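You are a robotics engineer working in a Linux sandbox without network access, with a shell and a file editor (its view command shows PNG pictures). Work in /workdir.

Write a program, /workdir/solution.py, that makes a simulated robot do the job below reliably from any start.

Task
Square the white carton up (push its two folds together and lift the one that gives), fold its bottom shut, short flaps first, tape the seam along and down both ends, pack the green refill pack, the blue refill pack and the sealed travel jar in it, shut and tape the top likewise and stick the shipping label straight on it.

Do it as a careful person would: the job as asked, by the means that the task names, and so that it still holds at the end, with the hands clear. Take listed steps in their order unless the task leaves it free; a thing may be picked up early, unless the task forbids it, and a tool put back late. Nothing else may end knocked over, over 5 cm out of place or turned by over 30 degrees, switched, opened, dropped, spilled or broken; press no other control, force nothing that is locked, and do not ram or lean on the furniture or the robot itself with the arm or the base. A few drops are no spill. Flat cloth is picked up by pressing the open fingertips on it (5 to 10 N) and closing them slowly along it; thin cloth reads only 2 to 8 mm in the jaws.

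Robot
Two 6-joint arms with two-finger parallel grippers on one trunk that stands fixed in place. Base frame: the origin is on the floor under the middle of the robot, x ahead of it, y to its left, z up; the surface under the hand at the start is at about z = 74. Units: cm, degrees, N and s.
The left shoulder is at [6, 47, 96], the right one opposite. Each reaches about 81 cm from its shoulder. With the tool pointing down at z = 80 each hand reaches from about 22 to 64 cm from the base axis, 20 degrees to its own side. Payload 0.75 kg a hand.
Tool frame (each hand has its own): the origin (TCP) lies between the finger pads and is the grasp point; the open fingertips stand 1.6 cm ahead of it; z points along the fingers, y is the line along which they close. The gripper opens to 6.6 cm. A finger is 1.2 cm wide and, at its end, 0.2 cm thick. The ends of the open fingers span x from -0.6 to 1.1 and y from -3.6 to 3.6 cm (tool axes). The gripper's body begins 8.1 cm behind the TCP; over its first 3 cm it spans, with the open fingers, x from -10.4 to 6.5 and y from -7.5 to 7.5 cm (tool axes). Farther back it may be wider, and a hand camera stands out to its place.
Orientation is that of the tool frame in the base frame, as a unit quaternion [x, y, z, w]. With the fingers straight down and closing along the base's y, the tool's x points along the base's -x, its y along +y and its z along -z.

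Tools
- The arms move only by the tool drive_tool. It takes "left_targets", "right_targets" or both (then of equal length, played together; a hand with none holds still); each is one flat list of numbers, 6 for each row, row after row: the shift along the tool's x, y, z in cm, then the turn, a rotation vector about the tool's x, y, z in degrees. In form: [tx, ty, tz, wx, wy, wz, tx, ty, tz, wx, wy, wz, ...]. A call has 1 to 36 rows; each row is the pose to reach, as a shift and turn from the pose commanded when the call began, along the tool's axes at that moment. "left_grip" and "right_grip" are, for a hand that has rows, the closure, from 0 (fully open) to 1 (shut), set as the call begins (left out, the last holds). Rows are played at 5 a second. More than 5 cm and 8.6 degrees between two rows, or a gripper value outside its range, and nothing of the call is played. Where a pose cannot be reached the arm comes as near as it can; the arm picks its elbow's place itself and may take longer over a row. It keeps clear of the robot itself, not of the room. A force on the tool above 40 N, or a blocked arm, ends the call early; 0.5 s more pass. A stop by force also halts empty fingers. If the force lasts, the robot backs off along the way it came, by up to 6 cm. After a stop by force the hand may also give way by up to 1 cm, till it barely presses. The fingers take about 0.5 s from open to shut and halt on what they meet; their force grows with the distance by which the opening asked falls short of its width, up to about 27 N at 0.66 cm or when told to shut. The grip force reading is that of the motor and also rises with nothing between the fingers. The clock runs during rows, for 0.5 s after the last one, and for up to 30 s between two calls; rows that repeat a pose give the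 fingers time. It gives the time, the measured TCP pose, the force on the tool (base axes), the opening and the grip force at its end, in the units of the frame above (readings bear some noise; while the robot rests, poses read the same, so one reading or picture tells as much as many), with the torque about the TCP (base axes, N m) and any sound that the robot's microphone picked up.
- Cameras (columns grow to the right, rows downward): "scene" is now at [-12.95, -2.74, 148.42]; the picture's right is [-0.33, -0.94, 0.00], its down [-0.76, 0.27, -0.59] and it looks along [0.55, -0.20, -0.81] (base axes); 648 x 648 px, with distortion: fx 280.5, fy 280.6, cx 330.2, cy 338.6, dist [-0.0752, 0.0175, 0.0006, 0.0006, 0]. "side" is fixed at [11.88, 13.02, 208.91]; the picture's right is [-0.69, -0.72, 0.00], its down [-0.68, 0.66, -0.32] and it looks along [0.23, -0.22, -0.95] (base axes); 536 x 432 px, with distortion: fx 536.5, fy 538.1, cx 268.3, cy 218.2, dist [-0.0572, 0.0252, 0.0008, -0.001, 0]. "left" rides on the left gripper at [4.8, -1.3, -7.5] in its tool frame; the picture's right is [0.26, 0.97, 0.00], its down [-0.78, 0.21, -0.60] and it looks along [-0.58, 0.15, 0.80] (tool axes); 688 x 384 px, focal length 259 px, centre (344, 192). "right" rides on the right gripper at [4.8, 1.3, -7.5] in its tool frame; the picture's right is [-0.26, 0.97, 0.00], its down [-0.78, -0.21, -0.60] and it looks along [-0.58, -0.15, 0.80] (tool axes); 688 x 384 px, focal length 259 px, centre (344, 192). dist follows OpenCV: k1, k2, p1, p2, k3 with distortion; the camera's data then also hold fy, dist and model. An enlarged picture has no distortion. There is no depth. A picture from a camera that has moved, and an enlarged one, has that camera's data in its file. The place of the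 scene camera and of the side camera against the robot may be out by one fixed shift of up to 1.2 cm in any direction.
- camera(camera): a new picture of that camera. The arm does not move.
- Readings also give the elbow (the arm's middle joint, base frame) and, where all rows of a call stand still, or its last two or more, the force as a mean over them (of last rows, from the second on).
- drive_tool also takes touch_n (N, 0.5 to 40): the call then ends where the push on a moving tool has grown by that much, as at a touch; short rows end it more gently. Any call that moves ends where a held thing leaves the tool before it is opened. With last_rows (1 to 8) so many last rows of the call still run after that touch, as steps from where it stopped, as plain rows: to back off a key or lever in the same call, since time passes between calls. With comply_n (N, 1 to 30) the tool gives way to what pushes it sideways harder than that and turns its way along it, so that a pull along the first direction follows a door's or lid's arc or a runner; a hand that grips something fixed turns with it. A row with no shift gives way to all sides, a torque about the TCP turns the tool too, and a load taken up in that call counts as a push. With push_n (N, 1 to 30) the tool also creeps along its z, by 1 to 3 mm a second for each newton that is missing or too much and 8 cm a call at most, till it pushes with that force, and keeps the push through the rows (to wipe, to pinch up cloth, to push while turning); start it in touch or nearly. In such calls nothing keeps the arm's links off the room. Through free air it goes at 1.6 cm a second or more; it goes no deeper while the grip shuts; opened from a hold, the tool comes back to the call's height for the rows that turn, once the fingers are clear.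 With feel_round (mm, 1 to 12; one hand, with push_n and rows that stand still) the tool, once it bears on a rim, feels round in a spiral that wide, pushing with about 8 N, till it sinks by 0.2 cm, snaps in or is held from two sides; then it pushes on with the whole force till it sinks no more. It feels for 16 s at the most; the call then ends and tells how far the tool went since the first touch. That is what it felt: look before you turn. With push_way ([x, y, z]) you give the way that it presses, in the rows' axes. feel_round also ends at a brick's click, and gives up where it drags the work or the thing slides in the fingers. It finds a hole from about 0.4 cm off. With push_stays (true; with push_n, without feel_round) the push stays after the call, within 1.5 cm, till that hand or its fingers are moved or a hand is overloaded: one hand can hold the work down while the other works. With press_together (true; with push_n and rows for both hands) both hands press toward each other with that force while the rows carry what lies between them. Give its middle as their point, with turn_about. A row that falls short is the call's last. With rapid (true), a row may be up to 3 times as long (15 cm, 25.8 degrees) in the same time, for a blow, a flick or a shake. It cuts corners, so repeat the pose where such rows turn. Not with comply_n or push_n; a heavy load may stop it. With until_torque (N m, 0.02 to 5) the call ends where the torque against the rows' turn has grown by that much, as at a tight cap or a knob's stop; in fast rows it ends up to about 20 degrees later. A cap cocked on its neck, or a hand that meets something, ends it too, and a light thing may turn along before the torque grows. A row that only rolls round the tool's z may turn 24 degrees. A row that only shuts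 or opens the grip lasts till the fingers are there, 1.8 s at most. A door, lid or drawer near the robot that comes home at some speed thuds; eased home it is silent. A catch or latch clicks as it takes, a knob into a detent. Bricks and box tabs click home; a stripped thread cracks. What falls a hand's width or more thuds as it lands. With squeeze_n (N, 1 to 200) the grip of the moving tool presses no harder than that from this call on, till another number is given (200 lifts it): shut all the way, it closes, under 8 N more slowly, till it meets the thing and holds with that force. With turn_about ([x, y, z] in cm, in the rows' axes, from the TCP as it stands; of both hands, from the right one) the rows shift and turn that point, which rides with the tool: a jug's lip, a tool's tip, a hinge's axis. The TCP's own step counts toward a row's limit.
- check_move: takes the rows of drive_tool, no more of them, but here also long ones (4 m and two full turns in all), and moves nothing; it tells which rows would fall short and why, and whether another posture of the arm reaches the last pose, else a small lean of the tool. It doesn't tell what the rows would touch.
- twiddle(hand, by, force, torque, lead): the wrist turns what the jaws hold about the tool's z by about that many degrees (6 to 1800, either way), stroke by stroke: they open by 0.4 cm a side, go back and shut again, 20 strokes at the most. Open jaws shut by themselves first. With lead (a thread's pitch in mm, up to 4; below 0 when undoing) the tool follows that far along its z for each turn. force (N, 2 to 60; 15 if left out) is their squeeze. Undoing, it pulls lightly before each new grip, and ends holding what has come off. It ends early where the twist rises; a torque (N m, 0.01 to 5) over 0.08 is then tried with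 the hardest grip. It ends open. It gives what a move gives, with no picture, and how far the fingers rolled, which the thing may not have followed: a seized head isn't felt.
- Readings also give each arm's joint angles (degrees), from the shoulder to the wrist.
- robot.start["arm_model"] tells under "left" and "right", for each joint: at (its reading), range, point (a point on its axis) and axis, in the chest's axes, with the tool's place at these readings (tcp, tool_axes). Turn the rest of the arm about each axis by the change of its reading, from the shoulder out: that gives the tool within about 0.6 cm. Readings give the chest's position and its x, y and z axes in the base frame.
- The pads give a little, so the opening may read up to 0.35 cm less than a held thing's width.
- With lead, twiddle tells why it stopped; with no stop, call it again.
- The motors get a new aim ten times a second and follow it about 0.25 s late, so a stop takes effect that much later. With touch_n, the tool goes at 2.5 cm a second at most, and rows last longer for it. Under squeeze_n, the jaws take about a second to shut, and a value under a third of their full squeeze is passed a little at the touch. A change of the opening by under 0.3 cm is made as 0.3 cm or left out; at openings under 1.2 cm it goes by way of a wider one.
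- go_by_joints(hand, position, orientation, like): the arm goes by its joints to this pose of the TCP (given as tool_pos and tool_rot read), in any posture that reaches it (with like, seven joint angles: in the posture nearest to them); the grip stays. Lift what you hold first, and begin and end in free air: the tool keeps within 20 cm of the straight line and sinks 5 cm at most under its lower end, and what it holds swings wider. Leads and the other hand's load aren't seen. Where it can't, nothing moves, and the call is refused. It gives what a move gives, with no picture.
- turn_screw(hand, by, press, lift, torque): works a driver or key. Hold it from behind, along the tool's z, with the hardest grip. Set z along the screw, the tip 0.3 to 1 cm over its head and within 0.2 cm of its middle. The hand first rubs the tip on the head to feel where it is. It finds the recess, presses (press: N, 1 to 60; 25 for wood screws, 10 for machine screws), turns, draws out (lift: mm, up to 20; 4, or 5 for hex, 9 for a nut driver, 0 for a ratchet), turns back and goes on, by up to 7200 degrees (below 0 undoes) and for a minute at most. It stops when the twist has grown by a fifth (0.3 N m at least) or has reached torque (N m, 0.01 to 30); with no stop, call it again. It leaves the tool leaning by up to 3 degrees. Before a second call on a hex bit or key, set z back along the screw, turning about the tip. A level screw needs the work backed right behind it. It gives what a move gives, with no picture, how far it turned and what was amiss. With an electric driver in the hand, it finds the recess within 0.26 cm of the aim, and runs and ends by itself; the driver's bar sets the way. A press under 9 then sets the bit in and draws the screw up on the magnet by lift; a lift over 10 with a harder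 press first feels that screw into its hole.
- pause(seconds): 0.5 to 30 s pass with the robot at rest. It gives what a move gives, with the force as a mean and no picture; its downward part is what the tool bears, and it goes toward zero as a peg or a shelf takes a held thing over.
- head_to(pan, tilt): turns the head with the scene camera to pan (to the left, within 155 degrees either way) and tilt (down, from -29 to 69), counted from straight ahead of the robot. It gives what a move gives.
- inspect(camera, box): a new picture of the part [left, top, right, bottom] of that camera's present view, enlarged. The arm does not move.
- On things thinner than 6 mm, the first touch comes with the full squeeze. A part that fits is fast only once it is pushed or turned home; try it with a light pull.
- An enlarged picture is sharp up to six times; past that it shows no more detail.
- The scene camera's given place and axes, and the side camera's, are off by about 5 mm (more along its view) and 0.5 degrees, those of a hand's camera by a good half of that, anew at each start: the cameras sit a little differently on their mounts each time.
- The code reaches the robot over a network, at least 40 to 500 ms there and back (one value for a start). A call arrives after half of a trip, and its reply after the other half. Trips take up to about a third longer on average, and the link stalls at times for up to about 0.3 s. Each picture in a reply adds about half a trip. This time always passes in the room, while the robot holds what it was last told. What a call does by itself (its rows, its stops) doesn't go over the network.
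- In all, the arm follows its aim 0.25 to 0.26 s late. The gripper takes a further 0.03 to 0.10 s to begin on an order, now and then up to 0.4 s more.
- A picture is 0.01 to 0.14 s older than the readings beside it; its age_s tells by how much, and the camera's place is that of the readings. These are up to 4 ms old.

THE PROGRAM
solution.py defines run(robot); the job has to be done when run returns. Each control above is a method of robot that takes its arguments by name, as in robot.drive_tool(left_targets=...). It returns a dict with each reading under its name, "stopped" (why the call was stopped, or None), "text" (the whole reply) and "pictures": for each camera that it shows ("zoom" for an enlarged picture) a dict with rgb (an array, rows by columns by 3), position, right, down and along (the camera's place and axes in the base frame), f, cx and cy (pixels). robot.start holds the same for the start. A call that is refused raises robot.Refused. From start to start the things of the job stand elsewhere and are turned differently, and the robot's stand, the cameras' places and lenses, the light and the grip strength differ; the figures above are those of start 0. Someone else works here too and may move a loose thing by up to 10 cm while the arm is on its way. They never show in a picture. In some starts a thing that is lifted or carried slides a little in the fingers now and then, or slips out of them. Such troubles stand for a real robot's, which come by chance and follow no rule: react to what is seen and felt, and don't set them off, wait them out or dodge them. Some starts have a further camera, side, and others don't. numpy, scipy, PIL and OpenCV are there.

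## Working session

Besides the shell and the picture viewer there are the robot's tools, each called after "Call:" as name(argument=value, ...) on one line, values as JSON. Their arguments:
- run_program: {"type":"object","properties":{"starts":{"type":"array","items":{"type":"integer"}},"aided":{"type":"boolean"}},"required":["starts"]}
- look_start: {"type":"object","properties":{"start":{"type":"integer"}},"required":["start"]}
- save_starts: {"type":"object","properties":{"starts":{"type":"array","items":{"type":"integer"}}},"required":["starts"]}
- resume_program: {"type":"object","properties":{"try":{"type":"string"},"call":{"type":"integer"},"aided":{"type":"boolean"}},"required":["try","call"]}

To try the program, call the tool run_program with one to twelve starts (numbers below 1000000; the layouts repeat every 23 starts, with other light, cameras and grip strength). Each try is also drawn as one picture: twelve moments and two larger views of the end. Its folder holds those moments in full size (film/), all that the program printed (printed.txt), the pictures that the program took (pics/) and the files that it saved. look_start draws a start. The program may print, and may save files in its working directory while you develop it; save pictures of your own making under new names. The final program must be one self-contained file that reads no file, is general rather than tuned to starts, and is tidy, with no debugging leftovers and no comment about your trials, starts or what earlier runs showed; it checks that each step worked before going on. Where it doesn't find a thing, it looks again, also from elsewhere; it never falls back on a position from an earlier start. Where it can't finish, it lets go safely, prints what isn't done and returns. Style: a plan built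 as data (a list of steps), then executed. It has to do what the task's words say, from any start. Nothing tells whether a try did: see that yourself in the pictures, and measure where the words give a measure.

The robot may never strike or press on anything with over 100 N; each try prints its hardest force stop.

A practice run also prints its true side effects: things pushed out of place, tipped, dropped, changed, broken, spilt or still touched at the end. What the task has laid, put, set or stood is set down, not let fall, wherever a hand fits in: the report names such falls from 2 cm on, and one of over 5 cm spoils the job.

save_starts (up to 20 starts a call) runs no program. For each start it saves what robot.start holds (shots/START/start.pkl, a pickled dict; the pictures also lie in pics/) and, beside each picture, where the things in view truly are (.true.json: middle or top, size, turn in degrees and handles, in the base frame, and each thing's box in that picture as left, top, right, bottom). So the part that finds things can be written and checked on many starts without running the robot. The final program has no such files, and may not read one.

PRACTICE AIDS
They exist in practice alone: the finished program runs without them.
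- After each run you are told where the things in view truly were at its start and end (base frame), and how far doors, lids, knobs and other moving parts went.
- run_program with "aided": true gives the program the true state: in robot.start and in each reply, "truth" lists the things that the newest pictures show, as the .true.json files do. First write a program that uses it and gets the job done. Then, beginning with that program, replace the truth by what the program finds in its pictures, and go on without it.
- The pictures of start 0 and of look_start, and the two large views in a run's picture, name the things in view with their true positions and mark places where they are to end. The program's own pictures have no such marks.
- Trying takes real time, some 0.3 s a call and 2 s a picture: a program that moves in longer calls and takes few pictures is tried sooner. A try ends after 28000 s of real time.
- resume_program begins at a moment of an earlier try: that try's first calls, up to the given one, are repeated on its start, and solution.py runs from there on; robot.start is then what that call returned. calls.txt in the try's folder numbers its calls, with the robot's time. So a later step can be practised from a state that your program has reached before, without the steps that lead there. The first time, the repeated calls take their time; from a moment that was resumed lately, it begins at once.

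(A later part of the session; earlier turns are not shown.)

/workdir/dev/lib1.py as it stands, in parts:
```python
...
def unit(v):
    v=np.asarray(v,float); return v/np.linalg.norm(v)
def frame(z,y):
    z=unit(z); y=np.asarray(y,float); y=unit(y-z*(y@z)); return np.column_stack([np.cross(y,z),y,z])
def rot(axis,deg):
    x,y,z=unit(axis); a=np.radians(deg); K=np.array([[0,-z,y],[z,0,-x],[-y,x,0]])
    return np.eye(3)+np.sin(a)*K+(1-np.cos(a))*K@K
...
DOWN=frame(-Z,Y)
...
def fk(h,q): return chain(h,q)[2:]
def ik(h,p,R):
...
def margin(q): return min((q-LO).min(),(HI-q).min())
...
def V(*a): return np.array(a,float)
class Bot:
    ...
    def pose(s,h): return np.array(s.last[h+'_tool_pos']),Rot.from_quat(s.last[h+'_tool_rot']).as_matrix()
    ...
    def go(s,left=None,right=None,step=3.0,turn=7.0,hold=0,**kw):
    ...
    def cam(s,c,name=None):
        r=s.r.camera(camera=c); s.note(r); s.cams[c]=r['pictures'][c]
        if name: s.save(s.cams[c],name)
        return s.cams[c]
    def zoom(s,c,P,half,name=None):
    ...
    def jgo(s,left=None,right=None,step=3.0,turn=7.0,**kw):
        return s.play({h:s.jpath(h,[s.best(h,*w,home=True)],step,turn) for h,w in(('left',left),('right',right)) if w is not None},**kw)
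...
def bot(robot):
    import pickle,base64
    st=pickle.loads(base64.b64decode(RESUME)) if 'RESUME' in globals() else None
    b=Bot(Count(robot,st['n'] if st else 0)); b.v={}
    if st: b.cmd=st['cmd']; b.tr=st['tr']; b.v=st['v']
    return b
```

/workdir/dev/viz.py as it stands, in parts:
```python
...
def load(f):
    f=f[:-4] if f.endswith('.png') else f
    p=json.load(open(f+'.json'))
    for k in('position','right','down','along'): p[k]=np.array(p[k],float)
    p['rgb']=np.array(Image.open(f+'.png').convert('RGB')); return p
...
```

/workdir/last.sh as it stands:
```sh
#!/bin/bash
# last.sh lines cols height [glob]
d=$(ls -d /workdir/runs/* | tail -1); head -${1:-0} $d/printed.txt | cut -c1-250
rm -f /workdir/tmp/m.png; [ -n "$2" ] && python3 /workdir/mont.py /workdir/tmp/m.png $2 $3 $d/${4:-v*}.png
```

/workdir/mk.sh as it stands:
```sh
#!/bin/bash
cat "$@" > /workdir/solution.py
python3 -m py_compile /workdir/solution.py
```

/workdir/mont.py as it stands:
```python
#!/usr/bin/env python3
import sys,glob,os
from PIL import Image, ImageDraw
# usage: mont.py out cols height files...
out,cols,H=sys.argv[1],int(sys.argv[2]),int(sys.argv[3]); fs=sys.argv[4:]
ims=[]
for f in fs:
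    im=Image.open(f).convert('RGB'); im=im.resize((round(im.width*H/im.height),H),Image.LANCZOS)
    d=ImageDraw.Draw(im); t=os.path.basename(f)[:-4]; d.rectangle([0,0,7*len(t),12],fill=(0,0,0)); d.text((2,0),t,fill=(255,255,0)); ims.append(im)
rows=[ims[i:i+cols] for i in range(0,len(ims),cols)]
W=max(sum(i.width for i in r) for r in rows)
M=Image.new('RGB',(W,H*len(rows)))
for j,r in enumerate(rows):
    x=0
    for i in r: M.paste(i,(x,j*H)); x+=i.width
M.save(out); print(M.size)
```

Call:
run_program(starts=[1,4,12], aided=true)

```text
start 1: the program ran to its end; ended at 194 s after 142 calls; force stops 0; side effects: order green is still touched; picture: runs/075_start1/film.png
truly, at the start (base frame, cm): white carton middle [45.0, -17.5, 74.2], turned -90.0 degrees; refill pack middle [32.4, 14.5, 76.0], turned -110.0 degrees; white carton inside top [39.5, -17.5, 81.8], turned -90.0 degrees; refill pack middle [44.6, 3.4, 76.0], turned 100.0 degrees; sealed travel jar middle [43.1, 25.8, 79.1], turned 75.0 degrees; shipping label middle [55.0, 9.0, 81.5], turned -90.0 degrees; white carton left bottom flap middle [35.5, -14.0, 74.8], turned to 0.0 degrees (shut 90.0, open 0.0); white carton front bottom flap middle [35.1, -17.5, 74.2], turned to 0.0 degrees (shut 90.0, open 0.0); white carton left wall middle [45.0, -14.0, 74.8], turned to 2.0 degrees (shut 90.0, open 0.0); label feeder middle [57.6, 9.0, 77.7], turned -90.0 degrees; white carton back bottom flap middle [35.1, -32.5, 75.1], turned to 0.0 degrees (shut 90.0, open 0.0); white carton left top flap middle [54.5, -14.0, 74.8], turned to 0.0 degrees (shut 90.0, open 0.0); white carton back wall middle [45.0, -32.5, 75.1], turned to 178.0 degrees (shut 90.0, open 0.0); white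 carton front top flap middle [54.9, -17.5, 74.2], turned to 0.0 degrees (shut 90.0, open 0.0); white carton back top flap middle [54.9, -32.5, 75.1], turned to 0.0 degrees (shut 90.0, open 0.0)
truly, at the end (base frame, cm): refill pack middle [43.6, 16.8, 95.9], turned 85.0 degrees; white carton inside top [39.5, -17.5, 81.8], turned -90.0 degrees; refill pack middle [44.6, 3.4, 76.0], turned 100.0 degrees; sealed travel jar middle [43.1, 25.8, 79.1], turned 75.0 degrees; shipping label middle [55.0, 9.0, 81.5], turned -90.0 degrees; label feeder middle [57.6, 9.0, 77.7], turned -90.0 degrees; white carton left wall middle [45.0, -14.0, 74.8], turned to 2.0 degrees (shut 90.0, open 0.0); blue tape gun middle [45.9, -57.6, 76.9], turned 10.0 degrees; white carton left bottom flap middle [35.5, -14.0, 74.8], turned to 0.0 degrees (shut 90.0, open 0.0); white carton right bottom flap middle [35.5, -36.0, 74.4], turned to -0.0 degrees (shut 90.0, open 0.0); white carton left top flap middle [54.5, -14.0, 74.8], turned to 0.0 degrees (shut 90.0, open 0.0); white carton back bottom flap middle [35.1, -32.5, 75.1], turned to 0.0 degrees (shut 90.0, open 0.0); white carton front bottom flap middle [35.1, -17.5, 74.2], turned to 0.0 degrees (shut 90.0, open 0.0); white carton right wall middle [45.0, -36.0, 74.4], turned to 2.0 degrees (shut 90.0, open 0.0); white carton front top flap middle [54.9, -17.5, 74.2], turned to 0.0 degrees (shut 90.0, open 0.0)
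truly, parts that move: white carton left bottom flap turns from 90 (shut) to 0 (open) degrees: 0 at the start, 0 to 0 on the way, 0 at the end; white carton front bottom flap turns from 90 (shut) to 0 (open) degrees: 0 at the start, 0 to 0 on the way, 0 at the end; white carton left wall turns from 90 (shut) to 0 (open) degrees: 2 at the start, 2 to 2 on the way, 2 at the end; white carton back bottom flap turns from 90 (shut) to 0 (open) degrees: 0 at the start, 0 to 0 on the way, 0 at the end; white carton left top flap turns from 90 (shut) to 0 (open) degrees: 0 at the start, 0 to 0 on the way, 0 at the end; white carton back wall turns from 90 (shut) to 0 (open) degrees: 178 at the start, 178 to 178 on the way, 178 at the end; white carton front top flap turns from 90 (shut) to 0 (open) degrees: 0 at the start, 0 to 0 on the way, 0 at the end; white carton back top flap turns from 90 (shut) to 0 (open) degrees: 0 at the start, 0 to 0 on the way, 0 at the end
g t=13.9 l [32.6  14.05 76.95] err [ 0.2  -0.45  0.45] [-0.7 -0.5 -0.1] F [3.1, -3.6, 8.7] T [0.37, 0.17, -0.02] w 5.06 q [ 51  32 103   0  44 -59]
34

start 4: the program ran to its end; ended at 203 s after 142 calls; force stops 0; side effects: order green is still touched; picture: runs/075_start4/film.png
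truly, at the start (base frame, cm): white carton middle [41.8, -15.2, 74.2], turned -83.0 degrees; refill pack middle [27.1, 10.4, 76.0], turned -79.0 degrees; white carton inside top [36.3, -15.9, 81.8], turned -83.0 degrees; refill pack middle [36.3, 15.5, 76.0], turned 77.0 degrees; sealed travel jar middle [42.0, 28.5, 79.1], turned 160.0 degrees; shipping label middle [46.7, 13.5, 81.5], turned -83.0 degrees; white carton left bottom flap middle [31.9, -12.9, 74.8], turned to 0.0 degrees (shut 90.0, open 0.0); white carton front bottom flap middle [32.0, -16.4, 74.2], turned to 0.0 degrees (shut 90.0, open 0.0); white carton left wall middle [41.3, -11.7, 74.8], turned to 2.0 degrees (shut 90.0, open 0.0); label feeder middle [49.3, 13.8, 77.7], turned -83.0 degrees; white carton left top flap middle [50.7, -10.4, 74.8], turned to 0.0 degrees (shut 90.0, open 0.0); white carton back bottom flap middle [33.9, -31.3, 75.1], turned to 0.0 degrees (shut 90.0, open 0.0); white carton front top flap middle [51.6, -13.9, 74.2], turned to 0.0 degrees (shut 90.0, open 0.0); white carton back wall middle [43.7, -30.0, 75.1], turned to 178.0 degrees (shut 90.0, open 0.0); white carton back top flap middle [53.5, -28.7, 75.1], turned to 0.0 degrees (shut 90.0, open 0.0); leaflet middle [69.8, -19.6, 87.3], turned -87.0 degrees
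truly, at the end (base frame, cm): refill pack middle [43.1, 19.4, 96.5], turned 77.0 degrees; white carton inside top [36.3, -15.9, 81.8], turned -83.0 degrees; refill pack middle [36.3, 15.5, 76.0], turned 77.0 degrees; sealed travel jar middle [42.0, 28.5, 79.1], turned 160.0 degrees; shipping label middle [46.7, 13.5, 81.5], turned -83.0 degrees; label feeder middle [49.3, 13.8, 77.7], turned -83.0 degrees; white carton left top flap middle [50.7, -10.4, 74.8], turned to 0.0 degrees (shut 90.0, open 0.0); white carton left wall middle [41.3, -11.7, 74.8], turned to 2.0 degrees (shut 90.0, open 0.0); white carton left bottom flap middle [31.9, -12.9, 74.8], turned to 0.0 degrees (shut 90.0, open 0.0); white carton front top flap middle [51.6, -13.9, 74.2], turned to 0.0 degrees (shut 90.0, open 0.0); white carton back bottom flap middle [33.9, -31.3, 75.1], turned to 0.0 degrees (shut 90.0, open 0.0); blue tape gun middle [50.3, -56.1, 76.9], turned -4.0 degrees; white carton front bottom flap middle [32.0, -16.4, 74.2], turned to 0.0 degrees (shut 90.0, open 0.0)
truly, parts that move: white carton left bottom flap turns from 90 (shut) to 0 (open) degrees: 0 at the start, 0 to 0 on the way, 0 at the end; white carton front bottom flap turns from 90 (shut) to 0 (open) degrees: 0 at the start, 0 to 0 on the way, 0 at the end; white carton left wall turns from 90 (shut) to 0 (open) degrees: 2 at the start, 2 to 2 on the way, 2 at the end; white carton left top flap turns from 90 (shut) to 0 (open) degrees: 0 at the start, 0 to 0 on the way, 0 at the end; white carton back bottom flap turns from 90 (shut) to 0 (open) degrees: 0 at the start, 0 to 0 on the way, 0 at the end; white carton front top flap turns from 90 (shut) to 0 (open) degrees: 0 at the start, 0 to 0 on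 the way, 0 at the end; white carton back wall turns from 90 (shut) to 0 (open) degrees: 178 at the start, 178 to 178 on the way, 178 at the end; white carton back top flap turns from 90 (shut) to 0 (open) degrees: 0 at the start, 0 to 0 on the way, 0 at the end
g t=14.0 l [27.34 10.12 76.95] err [ 0.24 -0.28  0.45] [-0.6 -0.4  0.1] F [2.5, -4.7, 6.4] T [0.2, 0.45, 0.01] w 5.08 q [ 60  32 102   0  44 -19]
34

start 12: the program ran to its end; ended at 204 s after 142 calls; force stops 0; side effects: order green is still touched; picture: runs/075_start12/film.png
truly, at the start (base frame, cm): white carton middle [40.0, -12.5, 74.2], turned -90.0 degrees; refill pack middle [26.2, 9.2, 76.0], turned 78.0 degrees; white carton inside top [34.5, -12.5, 81.8], turned -90.0 degrees; refill pack middle [37.0, 10.0, 76.0], turned -93.0 degrees; sealed travel jar middle [27.2, 27.3, 79.1], turned 106.0 degrees; shipping label middle [50.0, 14.0, 81.5], turned -90.0 degrees; white carton left bottom flap middle [30.5, -9.0, 74.8], turned to 0.0 degrees (shut 90.0, open 0.0); white carton left wall middle [40.0, -9.0, 74.8], turned to 2.0 degrees (shut 90.0, open 0.0); white carton front bottom flap middle [30.1, -12.5, 74.2], turned to 0.0 degrees (shut 90.0, open 0.0); white carton left top flap middle [49.5, -9.0, 74.8], turned to 0.0 degrees (shut 90.0, open 0.0); white carton front top flap middle [49.9, -12.5, 74.2], turned to 0.0 degrees (shut 90.0, open 0.0); white carton back bottom flap middle [30.1, -27.5, 75.1], turned to 0.0 degrees (shut 90.0, open 0.0); white carton back wall middle [40.0, -27.5, 75.1], turned to 178.0 degrees (shut 90.0, open 0.0); white carton back top flap middle [49.9, -27.5, 75.1], turned to 0.0 degrees (shut 90.0, open 0.0); label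 feeder middle [52.6, 14.0, 77.7], turned -90.0 degrees
truly, at the end (base frame, cm): refill pack middle [43.6, 20.6, 96.0], turned -104.0 degrees; white carton inside top [34.5, -12.5, 81.8], turned -90.0 degrees; refill pack middle [37.0, 10.0, 76.0], turned -93.0 degrees; sealed travel jar middle [27.2, 27.3, 79.1], turned 106.0 degrees; shipping label middle [50.0, 14.0, 81.5], turned -90.0 degrees; label feeder middle [52.6, 14.0, 77.7], turned -90.0 degrees; white carton left wall middle [40.0, -9.0, 74.8], turned to 2.0 degrees (shut 90.0, open 0.0); white carton left top flap middle [49.5, -9.0, 74.8], turned to 0.0 degrees (shut 90.0, open 0.0); blue tape gun middle [40.9, -52.6, 76.9], turned 10.0 degrees; white carton left bottom flap middle [30.5, -9.0, 74.8], turned to 0.0 degrees (shut 90.0, open 0.0); white carton front top flap middle [49.9, -12.5, 74.2], turned to 0.0 degrees (shut 90.0, open 0.0); white carton front bottom flap middle [30.1, -12.5, 74.2], turned to 0.0 degrees (shut 90.0, open 0.0); white carton right bottom flap middle [30.5, -31.0, 74.4], turned to -0.0 degrees (shut 90.0, open 0.0); white carton back bottom flap middle [30.1, -27.5, 75.1], turned to 0.0 degrees (shut 90.0, open 0.0)
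truly, parts that move: white carton left bottom flap turns from 90 (shut) to 0 (open) degrees: 0 at the start, 0 to 0 on the way, 0 at the end; white carton left wall turns from 90 (shut) to 0 (open) degrees: 2 at the start, 2 to 2 on the way, 2 at the end; white carton front bottom flap turns from 90 (shut) to 0 (open) degrees: 0 at the start, 0 to 0 on the way, 0 at the end; white carton left top flap turns from 90 (shut) to 0 (open) degrees: 0 at the start, 0 to 0 on the way, 0 at the end; white carton front top flap turns from 90 (shut) to 0 (open) degrees: 0 at the start, 0 to 0 on the way, 0 at the end; white carton back bottom flap turns from 90 (shut) to 0 (open) degrees: 0 at the start, 0 to 0 on the way, 0 at the end; white carton back wall turns from 90 (shut) to 0 (open) degrees: 178 at the start, 178 to 178 on the way, 178 at the end; white carton back top flap turns from 90 (shut) to 0 (open) degrees: 0 at the start, 0 to 0 on the way, 0 at the end
g t=14.9 l [26.42  8.81 77.04] err [ 0.22 -0.39  0.54] [-0.4 -0.2  0.2] F [-0.1, -0.6, 6.4] T [0.26, 0.19, -0.05] w 5.04 q [ 62  33 100   0  46 -40]
34
```

```bash
cd /workdir; cat > tmp/a.py <<'P'
exec(open('dev/lib1.py').read())
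import pickle
from scipy.optimize import least_squares
for s in(1,4,12):
    D=pickle.load(open(f'runs/075_start{s}/pose.pkl','rb'))
    p,R,q,t,_,_=D[0]; off=R.T@(t['centre']-p); Ro=R.T@rot(Z,t['yaw']); print('start',s,'first off',np.array(t['centre'])-p,t['yaw'],t['tilt'])
    E=np.array([t['centre']-(p+R@off) for p,R,q,t,_,_ in D]); print('raw mean',E.mean(0),'sd',E.std(0))
    def res(x,full):
        out=[]
        for p,R,q,t,_,F in D:
            dq=x[6:12] if full else np.zeros(6)
            p0,R0=fk('left',q); p1,R1=fk('left',q+dq); Rt=R1@R0.T@R; pt=p+p1-p0
            if full>1: pt=pt+x[12:15]
            O=Rt@Rot.from_rotvec(x[3:6]).as_matrix()@Ro; a=O[:,0]
            dy=(np.degrees(np.arctan2(a[1],a[0]))-t['yaw']+180)%360-180
            out+=[*(t['centre']-(pt+Rt@x[:3])),dy*np.hypot(*a[:2])*.1,(np.degrees(np.arccos(O[2,2]))-t['tilt'])*.1*(t['tilt']>8)]
        return np.array(out+list(x[6:12]*.02)+list(x[12:]*.05))
    for full in(0,1,2):
        r=least_squares(res,np.r_[off,np.zeros(12)],args=(full,)); e=r.fun[:5*len(D)].reshape(-1,5); print(full,r.x,'mean',e.mean(0),'sd',e.std(0),'max',np.abs(e).max(0))
    print('cmd err',np.mean([p-c[0] for p,R,q,t,c,F in D],0),np.std([p-c[0] for p,R,q,t,c,F in D],0))
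P
python3 tmp/a.py
```

```text
start 1 first off [ 0.2   0.35 -0.95] -109.0 0
raw mean [-0.21 -0.83 -0.7 ] sd [0.67 0.77 0.48]/workdir/tmp/a.py:16: RuntimeWarning: invalid value encountered in arccos
  out+=[*(t['centre']-(pt+Rt@x[:3])),dy*np.hypot(*a[:2])*.1,(np.degrees(np.arccos(O[2,2]))-t['tilt'])*.1*(t['tilt']>8)]
Traceback (most recent call last):
  File "/workdir/tmp/a.py", line 19, in <module>
    r=least_squares(res,np.r_[off,np.zeros(12)],args=(full,)); e=r.fun[:5*len(D)].reshape(-1,5); print(full,r.x,'mean',e.mean(0),'sd',e.std(0),'max',np.abs(e).max(0))
ValueError: Residuals are not finite in the initial point.
```

```bash
cd /workdir; sed -i 's/np.arccos(O\[2,2\])/np.arccos(np.clip(O[2,2],-1,1))/' tmp/a.py; cat >> tmp/a.py <<'P'
    if s==1:
        r=least_squares(res,np.r_[off,np.zeros(12)],args=(0,)); e=r.fun[:5*len(D)].reshape(-1,5)
        for (p,R,q,t,c,F),k in zip(D,e): print(np.round(q).astype(int),'el %.0f'%np.degrees(np.arcsin(-R[2,2])),k*[1,1,1,10,10])
P
python3 tmp/a.py
```

```text
start 1 first off [ 0.2   0.35 -0.95] -109.0 0
raw mean [-0.21 -0.83 -0.7 ] sd [0.67 0.77 0.48]
0 [ 1.33 -0.23  1.79 -0.01 -0.17 -0.03  0.    0.    0.    0.    0.    0.    0.    0.    0.  ] mean [-0.08 -0.59  0.1  -0.   -0.05] sd [0.28 0.36 0.52 0.14 0.23] max [0.89 1.17 1.17 0.32 0.75]
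1 [ 1.35 -0.11  1.81 -0.02 -0.14 -0.07  1.37 -0.17  0.23 -2.21 -1.56 -0.36  0.    0.    0.  ] mean [-0.01 -0.02  0.01 -0.   -0.01] sd [0.19 0.22 0.44 0.12 0.15] max [0.35 0.38 0.8  0.29 0.46]
2 [ 1.34 -0.1   1.88 -0.02 -0.14 -0.06  0.94  0.03  0.39 -2.37 -1.75 -0.26 -0.34 -0.26  0.32] mean [-0.   -0.    0.   -0.   -0.01] sd [0.17 0.21 0.44 0.12 0.15] max [0.33 0.36 0.75 0.26 0.46]
cmd err [-0.02  0.03 -0.28] [0.13 0.2  0.34]
[ 51  32 103   0  44 -59] el 89 [-0.06 -0.96  0.85  1.31  0.  ]
[ 51  15  94   0  72 -59] el 89 [ 0.14 -0.82  0.53  0.57  0.  ]
[ 49  26  61 -19  77 -37] el 65 [-0.15 -0.83  0.88 -2.67 -0.65]
[ 47   4  94   0  83 -13] el 90 [ 0.36 -0.49  0.48 -0.45  0.  ]
[ 38 -13 108  -2  61  96] el 66 [-0.15 -0.1   0.61  1.87 -1.32]
[52 27 70 -2 59 96] el 66 [-0.31 -0.44  0.7   2.44 -1.22]
[  53   28   60    4   67 -100] el 65 [-0.28 -0.66  0.75 -2.97  0.27]
[ 44  10  95  51  58 -82] el 41 [-0.07 -0.08 -0.04  0.66  7.54]
[  57   34   60    8   63 -108] el 65 [-0.4  -0.67  0.74 -3.16  0.35]
[ 32  -1 105  10  53  68] el 66 [-0.09 -0.02  0.41  1.93 -0.44]
[48  5 87  3 62 83] el 65 [-0.17 -0.18  0.53  2.17 -0.75]
[ 30  22  76   1  81 127] el 89 [-0.06 -0.21  0.41 -0.96  0.  ]
[ 63  12  90 -44  46  64] el 41 [-0.89 -0.92  1.01  0.35  4.18]
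[ 26   7 102  27  67   4] el 65 [ 0.15  0.21 -0.02  2.11  2.46]
[ 44   5  99   0  77 -31] el 89 [ 0.31 -0.56  0.44 -0.37  0.  ]
[ 32 -10 122  50  35  21] el 40 [-0.26 -0.06 -0.3   1.3   1.17]
[ 42   0 107  31  29 -40] el 40 [-0.17 -0.36  0.3   1.01  1.83]
[  64   31   60    0   88 -103] el 90 [ 0.24 -0.8  -0.32 -0.33  0.  ]
[34 17 84  0 80 21] el 89 [-0.05 -0.15 -0.57 -0.57 -1.93]
[ 62  20  75 -18  68 139] el 66 [-0.18 -1.08  0.04  0.06 -2.21]
[ 62  26  60  -6  70 104] el 65 [-0.3  -0.92 -0.09 -0.43 -1.74]
[37  3 99  0 78 33] el 90 [ 0.06 -0.12 -0.53 -0.56 -2.34]
[ 46  15  74 -11  69 118] el 65 [-0.03 -0.83 -0.11  0.04 -2.06]
[ 64  15  76 -11  67 -64] el 65 [ 0.15 -0.9   0.13 -0.82 -2.61]
[57 23 67  0 91 64] el 90 [-0.1  -0.51 -0.55 -0.89 -1.64]
[ 38  -1 112 -10  46 -68] el 66 [ 0.39 -0.63  0.05  0.84 -2.06]
[ 46  15 101  58  46   1] el 40 [-0.65 -0.53 -0.87 -0.1   2.21]
[ 47  -4 108 -14  55 126] el 65 [-0.06 -0.94 -0.06  0.15 -1.88]
[35 24 79 51 62  7] el 40 [-0.52 -0.76 -1.17 -2.32  2.13]
[ 51 -14 113 -17  63 -46] el 65 [ 0.49 -0.66 -0.07  1.46 -3.56]
[ 59   4 100 -49  51  74] el 40 [-0.11 -1.17  0.12 -0.41 -4.32]
[59 23 62 -3 71 97] el 65 [-0.12 -0.87 -0.32 -1.98 -2.83]
[ 46  22  78  27  36 -36] el 41 [-0.04 -0.92 -0.35  1.05 -2.08]
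[ 42   8  99 -15  52 127] el 65 [ 0.09 -0.98 -0.2  -0.68 -2.  ]
start 4 first off [-0.14  0.29 -0.95] -79.0 0
raw mean [0.02 0.15 0.07] sd [0.39 0.28 0.34]
0 [ 0.04  0.01  0.83 -0.02  0.01  0.02  0.    0.    0.    0.    0.    0.    0.    0.    0.  ] mean [-0.05  0.11 -0.05 -0.   -0.01] sd [0.32 0.19 0.34 0.09 0.14] max [0.77 0.58 0.81 0.21 0.28]
1 [ 0.04 -0.01  0.9  -0.03  0.02  0.05 -1.15 -0.46  0.75  3.29 -0.53  0.06  0.    0.    0.  ] mean [-0.01  0.03  0.    0.   -0.02] sd [0.08 0.04 0.07 0.04 0.03] max [0.14 0.1  0.15 0.07 0.08]
2 [ 0.06 -0.01  1.03 -0.03  0.02  0.05 -0.99 -0.13  0.29  3.4  -0.73 -0.   -0.09  0.36  0.08] mean [-0.  0.  0.  0. -0.] sd [0.03 0.03 0.03 0.04 0.03] max [0.06 0.05 0.09 0.08 0.06]
cmd err [-0.03  0.03 -0.35] [0.14 0.18 0.36]
start 12 first off [ 0.19  0.19 -1.04] 77.0 0
raw mean [ 0.47  0.43 -0.17] sd [0.56 0.61 0.3 ]
0 [-0.62  0.16  1.25 -0.03  0.01  0.02  0.    0.    0.    0.    0.    0.    0.    0.    0.  ] mean [ 0.16  0.53 -0.07  0.    0.08] sd [0.17 0.21 0.23 0.08 0.13] max [0.54 0.9  0.47 0.21 0.27]
1 [-0.63 -0.04  1.12 -0.02  0.    0.03 -0.87  0.53 -0.6   0.66  1.77 -0.32  0.    0.    0.  ] mean [0.03 0.   0.   0.   0.01] sd [0.08 0.1  0.14 0.08 0.07] max [0.15 0.23 0.25 0.16 0.19]
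2 [-0.65 -0.02  1.08 -0.02  0.    0.02 -0.21  0.1   0.22  0.86  1.67 -0.32  0.69  0.15  0.1 ] mean [ 0.    0.    0.    0.   -0.01] sd [0.05 0.05 0.12 0.07 0.07] max [0.11 0.11 0.18 0.16 0.18]
cmd err [-0.02 -0.01 -0.39] [0.12 0.16 0.41]
```

```bash
cd /workdir; cat > dev/e52.py <<'E'
def run(robot):
    import pickle
    b=bot(robot); b.cam('scene'); out=[]
    b.jgo(left=(V(25,45,110),DOWN)); b.jgo(right=(V(25,-55,110),DOWN)); b.cam('scene'); out.append(b.zoom('scene',V(42,-15,74),40,'bg'))
    C=V(36,-18,84); d=unit(C-b.cams['scene']['position']); r=unit(np.cross(d,Z)); dn=np.cross(d,r)
    for i,(z,roll) in enumerate([(dn,0),(dn,90),(dn,-90),(-r,0),(-r,90),(-Z,0),(-Z,60),(unit(-r-Z),30)]):
        R=frame(z,np.cross(z,d))@rot(Z,roll)
        if not [k for k in ik('right',C,R) if margin(k)>3 and k[4]>10]: R=R@rot(Z,180)
        if not [k for k in ik('right',C,R) if margin(k)>3 and k[4]>10]: continue
        b.jgo(right=(C+Z*6,R),rg=0); b.go(right=(C+Z*(4 if abs(z[2])<.3 else 0),R),hold=2); p,R=b.pose('right')
        out.append((b.zoom('scene',p-R[:,2]*4,14,'f%d'%i),p,R,b.last['right_width'])); print(i,b.q('right'),R[:,0]@d,R[:,1]@d)
    pickle.dump(out,open('f.pkl','wb'))
E
./mk.sh dev/lib1.py dev/x0.py dev/e52.py
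```

```text
(no output)
```

Call:
run_program(starts=[4])

```text
start 4: the program ran to its end; ended at 68 s after 30 calls; force stops 0; side effects: none; picture: runs/076_start4/film.png
truly, at the start (base frame, cm): white carton middle [41.8, -15.2, 74.2], turned -83.0 degrees; refill pack middle [27.1, 10.4, 76.0], turned -79.0 degrees; white carton inside top [36.3, -15.9, 81.8], turned -83.0 degrees; refill pack middle [36.3, 15.5, 76.0], turned 77.0 degrees; sealed travel jar middle [42.0, 28.5, 79.1], turned 160.0 degrees; shipping label middle [46.7, 13.5, 81.5], turned -83.0 degrees; white carton left bottom flap middle [31.9, -12.9, 74.8], turned to 0.0 degrees (shut 90.0, open 0.0); white carton front bottom flap middle [32.0, -16.4, 74.2], turned to 0.0 degrees (shut 90.0, open 0.0); white carton left wall middle [41.3, -11.7, 74.8], turned to 2.0 degrees (shut 90.0, open 0.0); label feeder middle [49.3, 13.8, 77.7], turned -83.0 degrees; white carton left top flap middle [50.7, -10.4, 74.8], turned to 0.0 degrees (shut 90.0, open 0.0); white carton back bottom flap middle [33.9, -31.3, 75.1], turned to 0.0 degrees (shut 90.0, open 0.0); white carton front top flap middle [51.6, -13.9, 74.2], turned to 0.0 degrees (shut 90.0, open 0.0); white carton back wall middle [43.7, -30.0, 75.1], turned to 178.0 degrees (shut 90.0, open 0.0); white carton back top flap middle [53.5, -28.7, 75.1], turned to 0.0 degrees (shut 90.0, open 0.0); leaflet middle [69.8, -19.6, 87.3], turned -87.0 degrees
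truly, at the end (base frame, cm): white carton middle [41.8, -15.2, 74.2], turned -83.0 degrees; refill pack middle [27.1, 10.4, 76.0], turned -79.0 degrees; white carton inside top [36.3, -15.9, 81.8], turned -83.0 degrees; refill pack middle [36.3, 15.5, 76.0], turned 77.0 degrees; sealed travel jar middle [42.0, 28.5, 79.1], turned 160.0 degrees; shipping label middle [46.7, 13.5, 81.5], turned -83.0 degrees; white carton front bottom flap middle [32.0, -16.4, 74.2], turned to 0.0 degrees (shut 90.0, open 0.0); white carton left bottom flap middle [31.9, -12.9, 74.8], turned to 0.0 degrees (shut 90.0, open 0.0); white carton left wall middle [41.3, -11.7, 74.8], turned to 2.0 degrees (shut 90.0, open 0.0); white carton back bottom flap middle [33.9, -31.3, 75.1], turned to 0.0 degrees (shut 90.0, open 0.0); white carton back wall middle [43.7, -30.0, 75.1], turned to 178.0 degrees (shut 90.0, open 0.0); white carton front top flap middle [51.6, -13.9, 74.2], turned to 0.0 degrees (shut 90.0, open 0.0); white carton left top flap middle [50.7, -10.4, 74.8], turned to 0.0 degrees (shut 90.0, open 0.0); white carton right bottom flap middle [34.7, -34.7, 74.4], turned to -0.0 degrees (shut 90.0, open 0.0); white carton back top flap middle [53.5, -28.7, 75.1], turned to 0.0 degrees (shut 90.0, open 0.0); leaflet middle [69.8, -19.6, 87.3], turned -87.0 degrees
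truly, parts that move: white carton left bottom flap turns from 90 (shut) to 0 (open) degrees: 0 at the start, 0 to 0 on the way, 0 at the end; white carton front bottom flap turns from 90 (shut) to 0 (open) degrees: 0 at the start, 0 to 0 on the way, 0 at the end; white carton left wall turns from 90 (shut) to 0 (open) degrees: 2 at the start, 2 to 2 on the way, 2 at the end; white carton left top flap turns from 90 (shut) to 0 (open) degrees: 0 at the start, 0 to 0 on the way, 0 at the end; white carton back bottom flap turns from 90 (shut) to 0 (open) degrees: 0 at the start, 0 to 0 on the way, 0 at the end; white carton front top flap turns from 90 (shut) to 0 (open) degrees: 0 at the start, 0 to 0 on the way, 0 at the end; white carton back wall turns from 90 (shut) to 0 (open) degrees: 178 at the start, 178 to 178 on the way, 178 at the end; white carton back top flap turns from 90 (shut) to 0 (open) degrees: 0 at the start, 0 to 0 on the way, 0 at the end
0 [  28.    44.    78.5   35.7   94.6 -141.3] 0.999946308848893 0.010006866767115697
1 [ 28.   44.1  78.2  35.6  94.9 -51.1] 0.009578116134792406 -0.9999486340300648
2 [ 28.   44.1  78.5  35.7  94.7 128.6] -0.012095538977216224 0.9999220414846992
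3 [ 24.4  32.8 139.6 134.5  84.8 146.1] 0.9999828314093335 -0.0033637692443388286
4 [  24.4   32.8  139.7  134.6   84.8 -123.7] -0.00926113594118227 -0.9999555811160031
5 [  44.1   22.3  101.9    0.    55.1 -115.6] 0.6333447701139615 0.008505093173876797
6 [ 44.   22.6 101.4   0.1  55.3 -55.7] 0.325971430809671 -0.5448614960493645
7 [  32.3   14.2  132.   101.6   25.5 -150.4] 0.7284817834386809 -0.41095495691752093
```

```bash
cd /workdir; ./last.sh 10 4 480
```

```text
0 [  28.    44.    78.5   35.7   94.6 -141.3] 0.999946308848893 0.010006866767115697
1 [ 28.   44.1  78.2  35.6  94.9 -51.1] 0.009578116134792406 -0.9999486340300648
2 [ 28.   44.1  78.5  35.7  94.7 128.6] -0.012095538977216224 0.9999220414846992
3 [ 24.4  32.8 139.6 134.5  84.8 146.1] 0.9999828314093335 -0.0033637692443388286
4 [  24.4   32.8  139.7  134.6   84.8 -123.7] -0.00926113594118227 -0.9999555811160031
5 [  44.1   22.3  101.9    0.    55.1 -115.6] 0.6333447701139615 0.008505093173876797
6 [ 44.   22.6 101.4   0.1  55.3 -55.7] 0.325971430809671 -0.5448614960493645
7 [  32.3   14.2  132.   101.6   25.5 -150.4] 0.7284817834386809 -0.41095495691752093
(1920, 1440)
```

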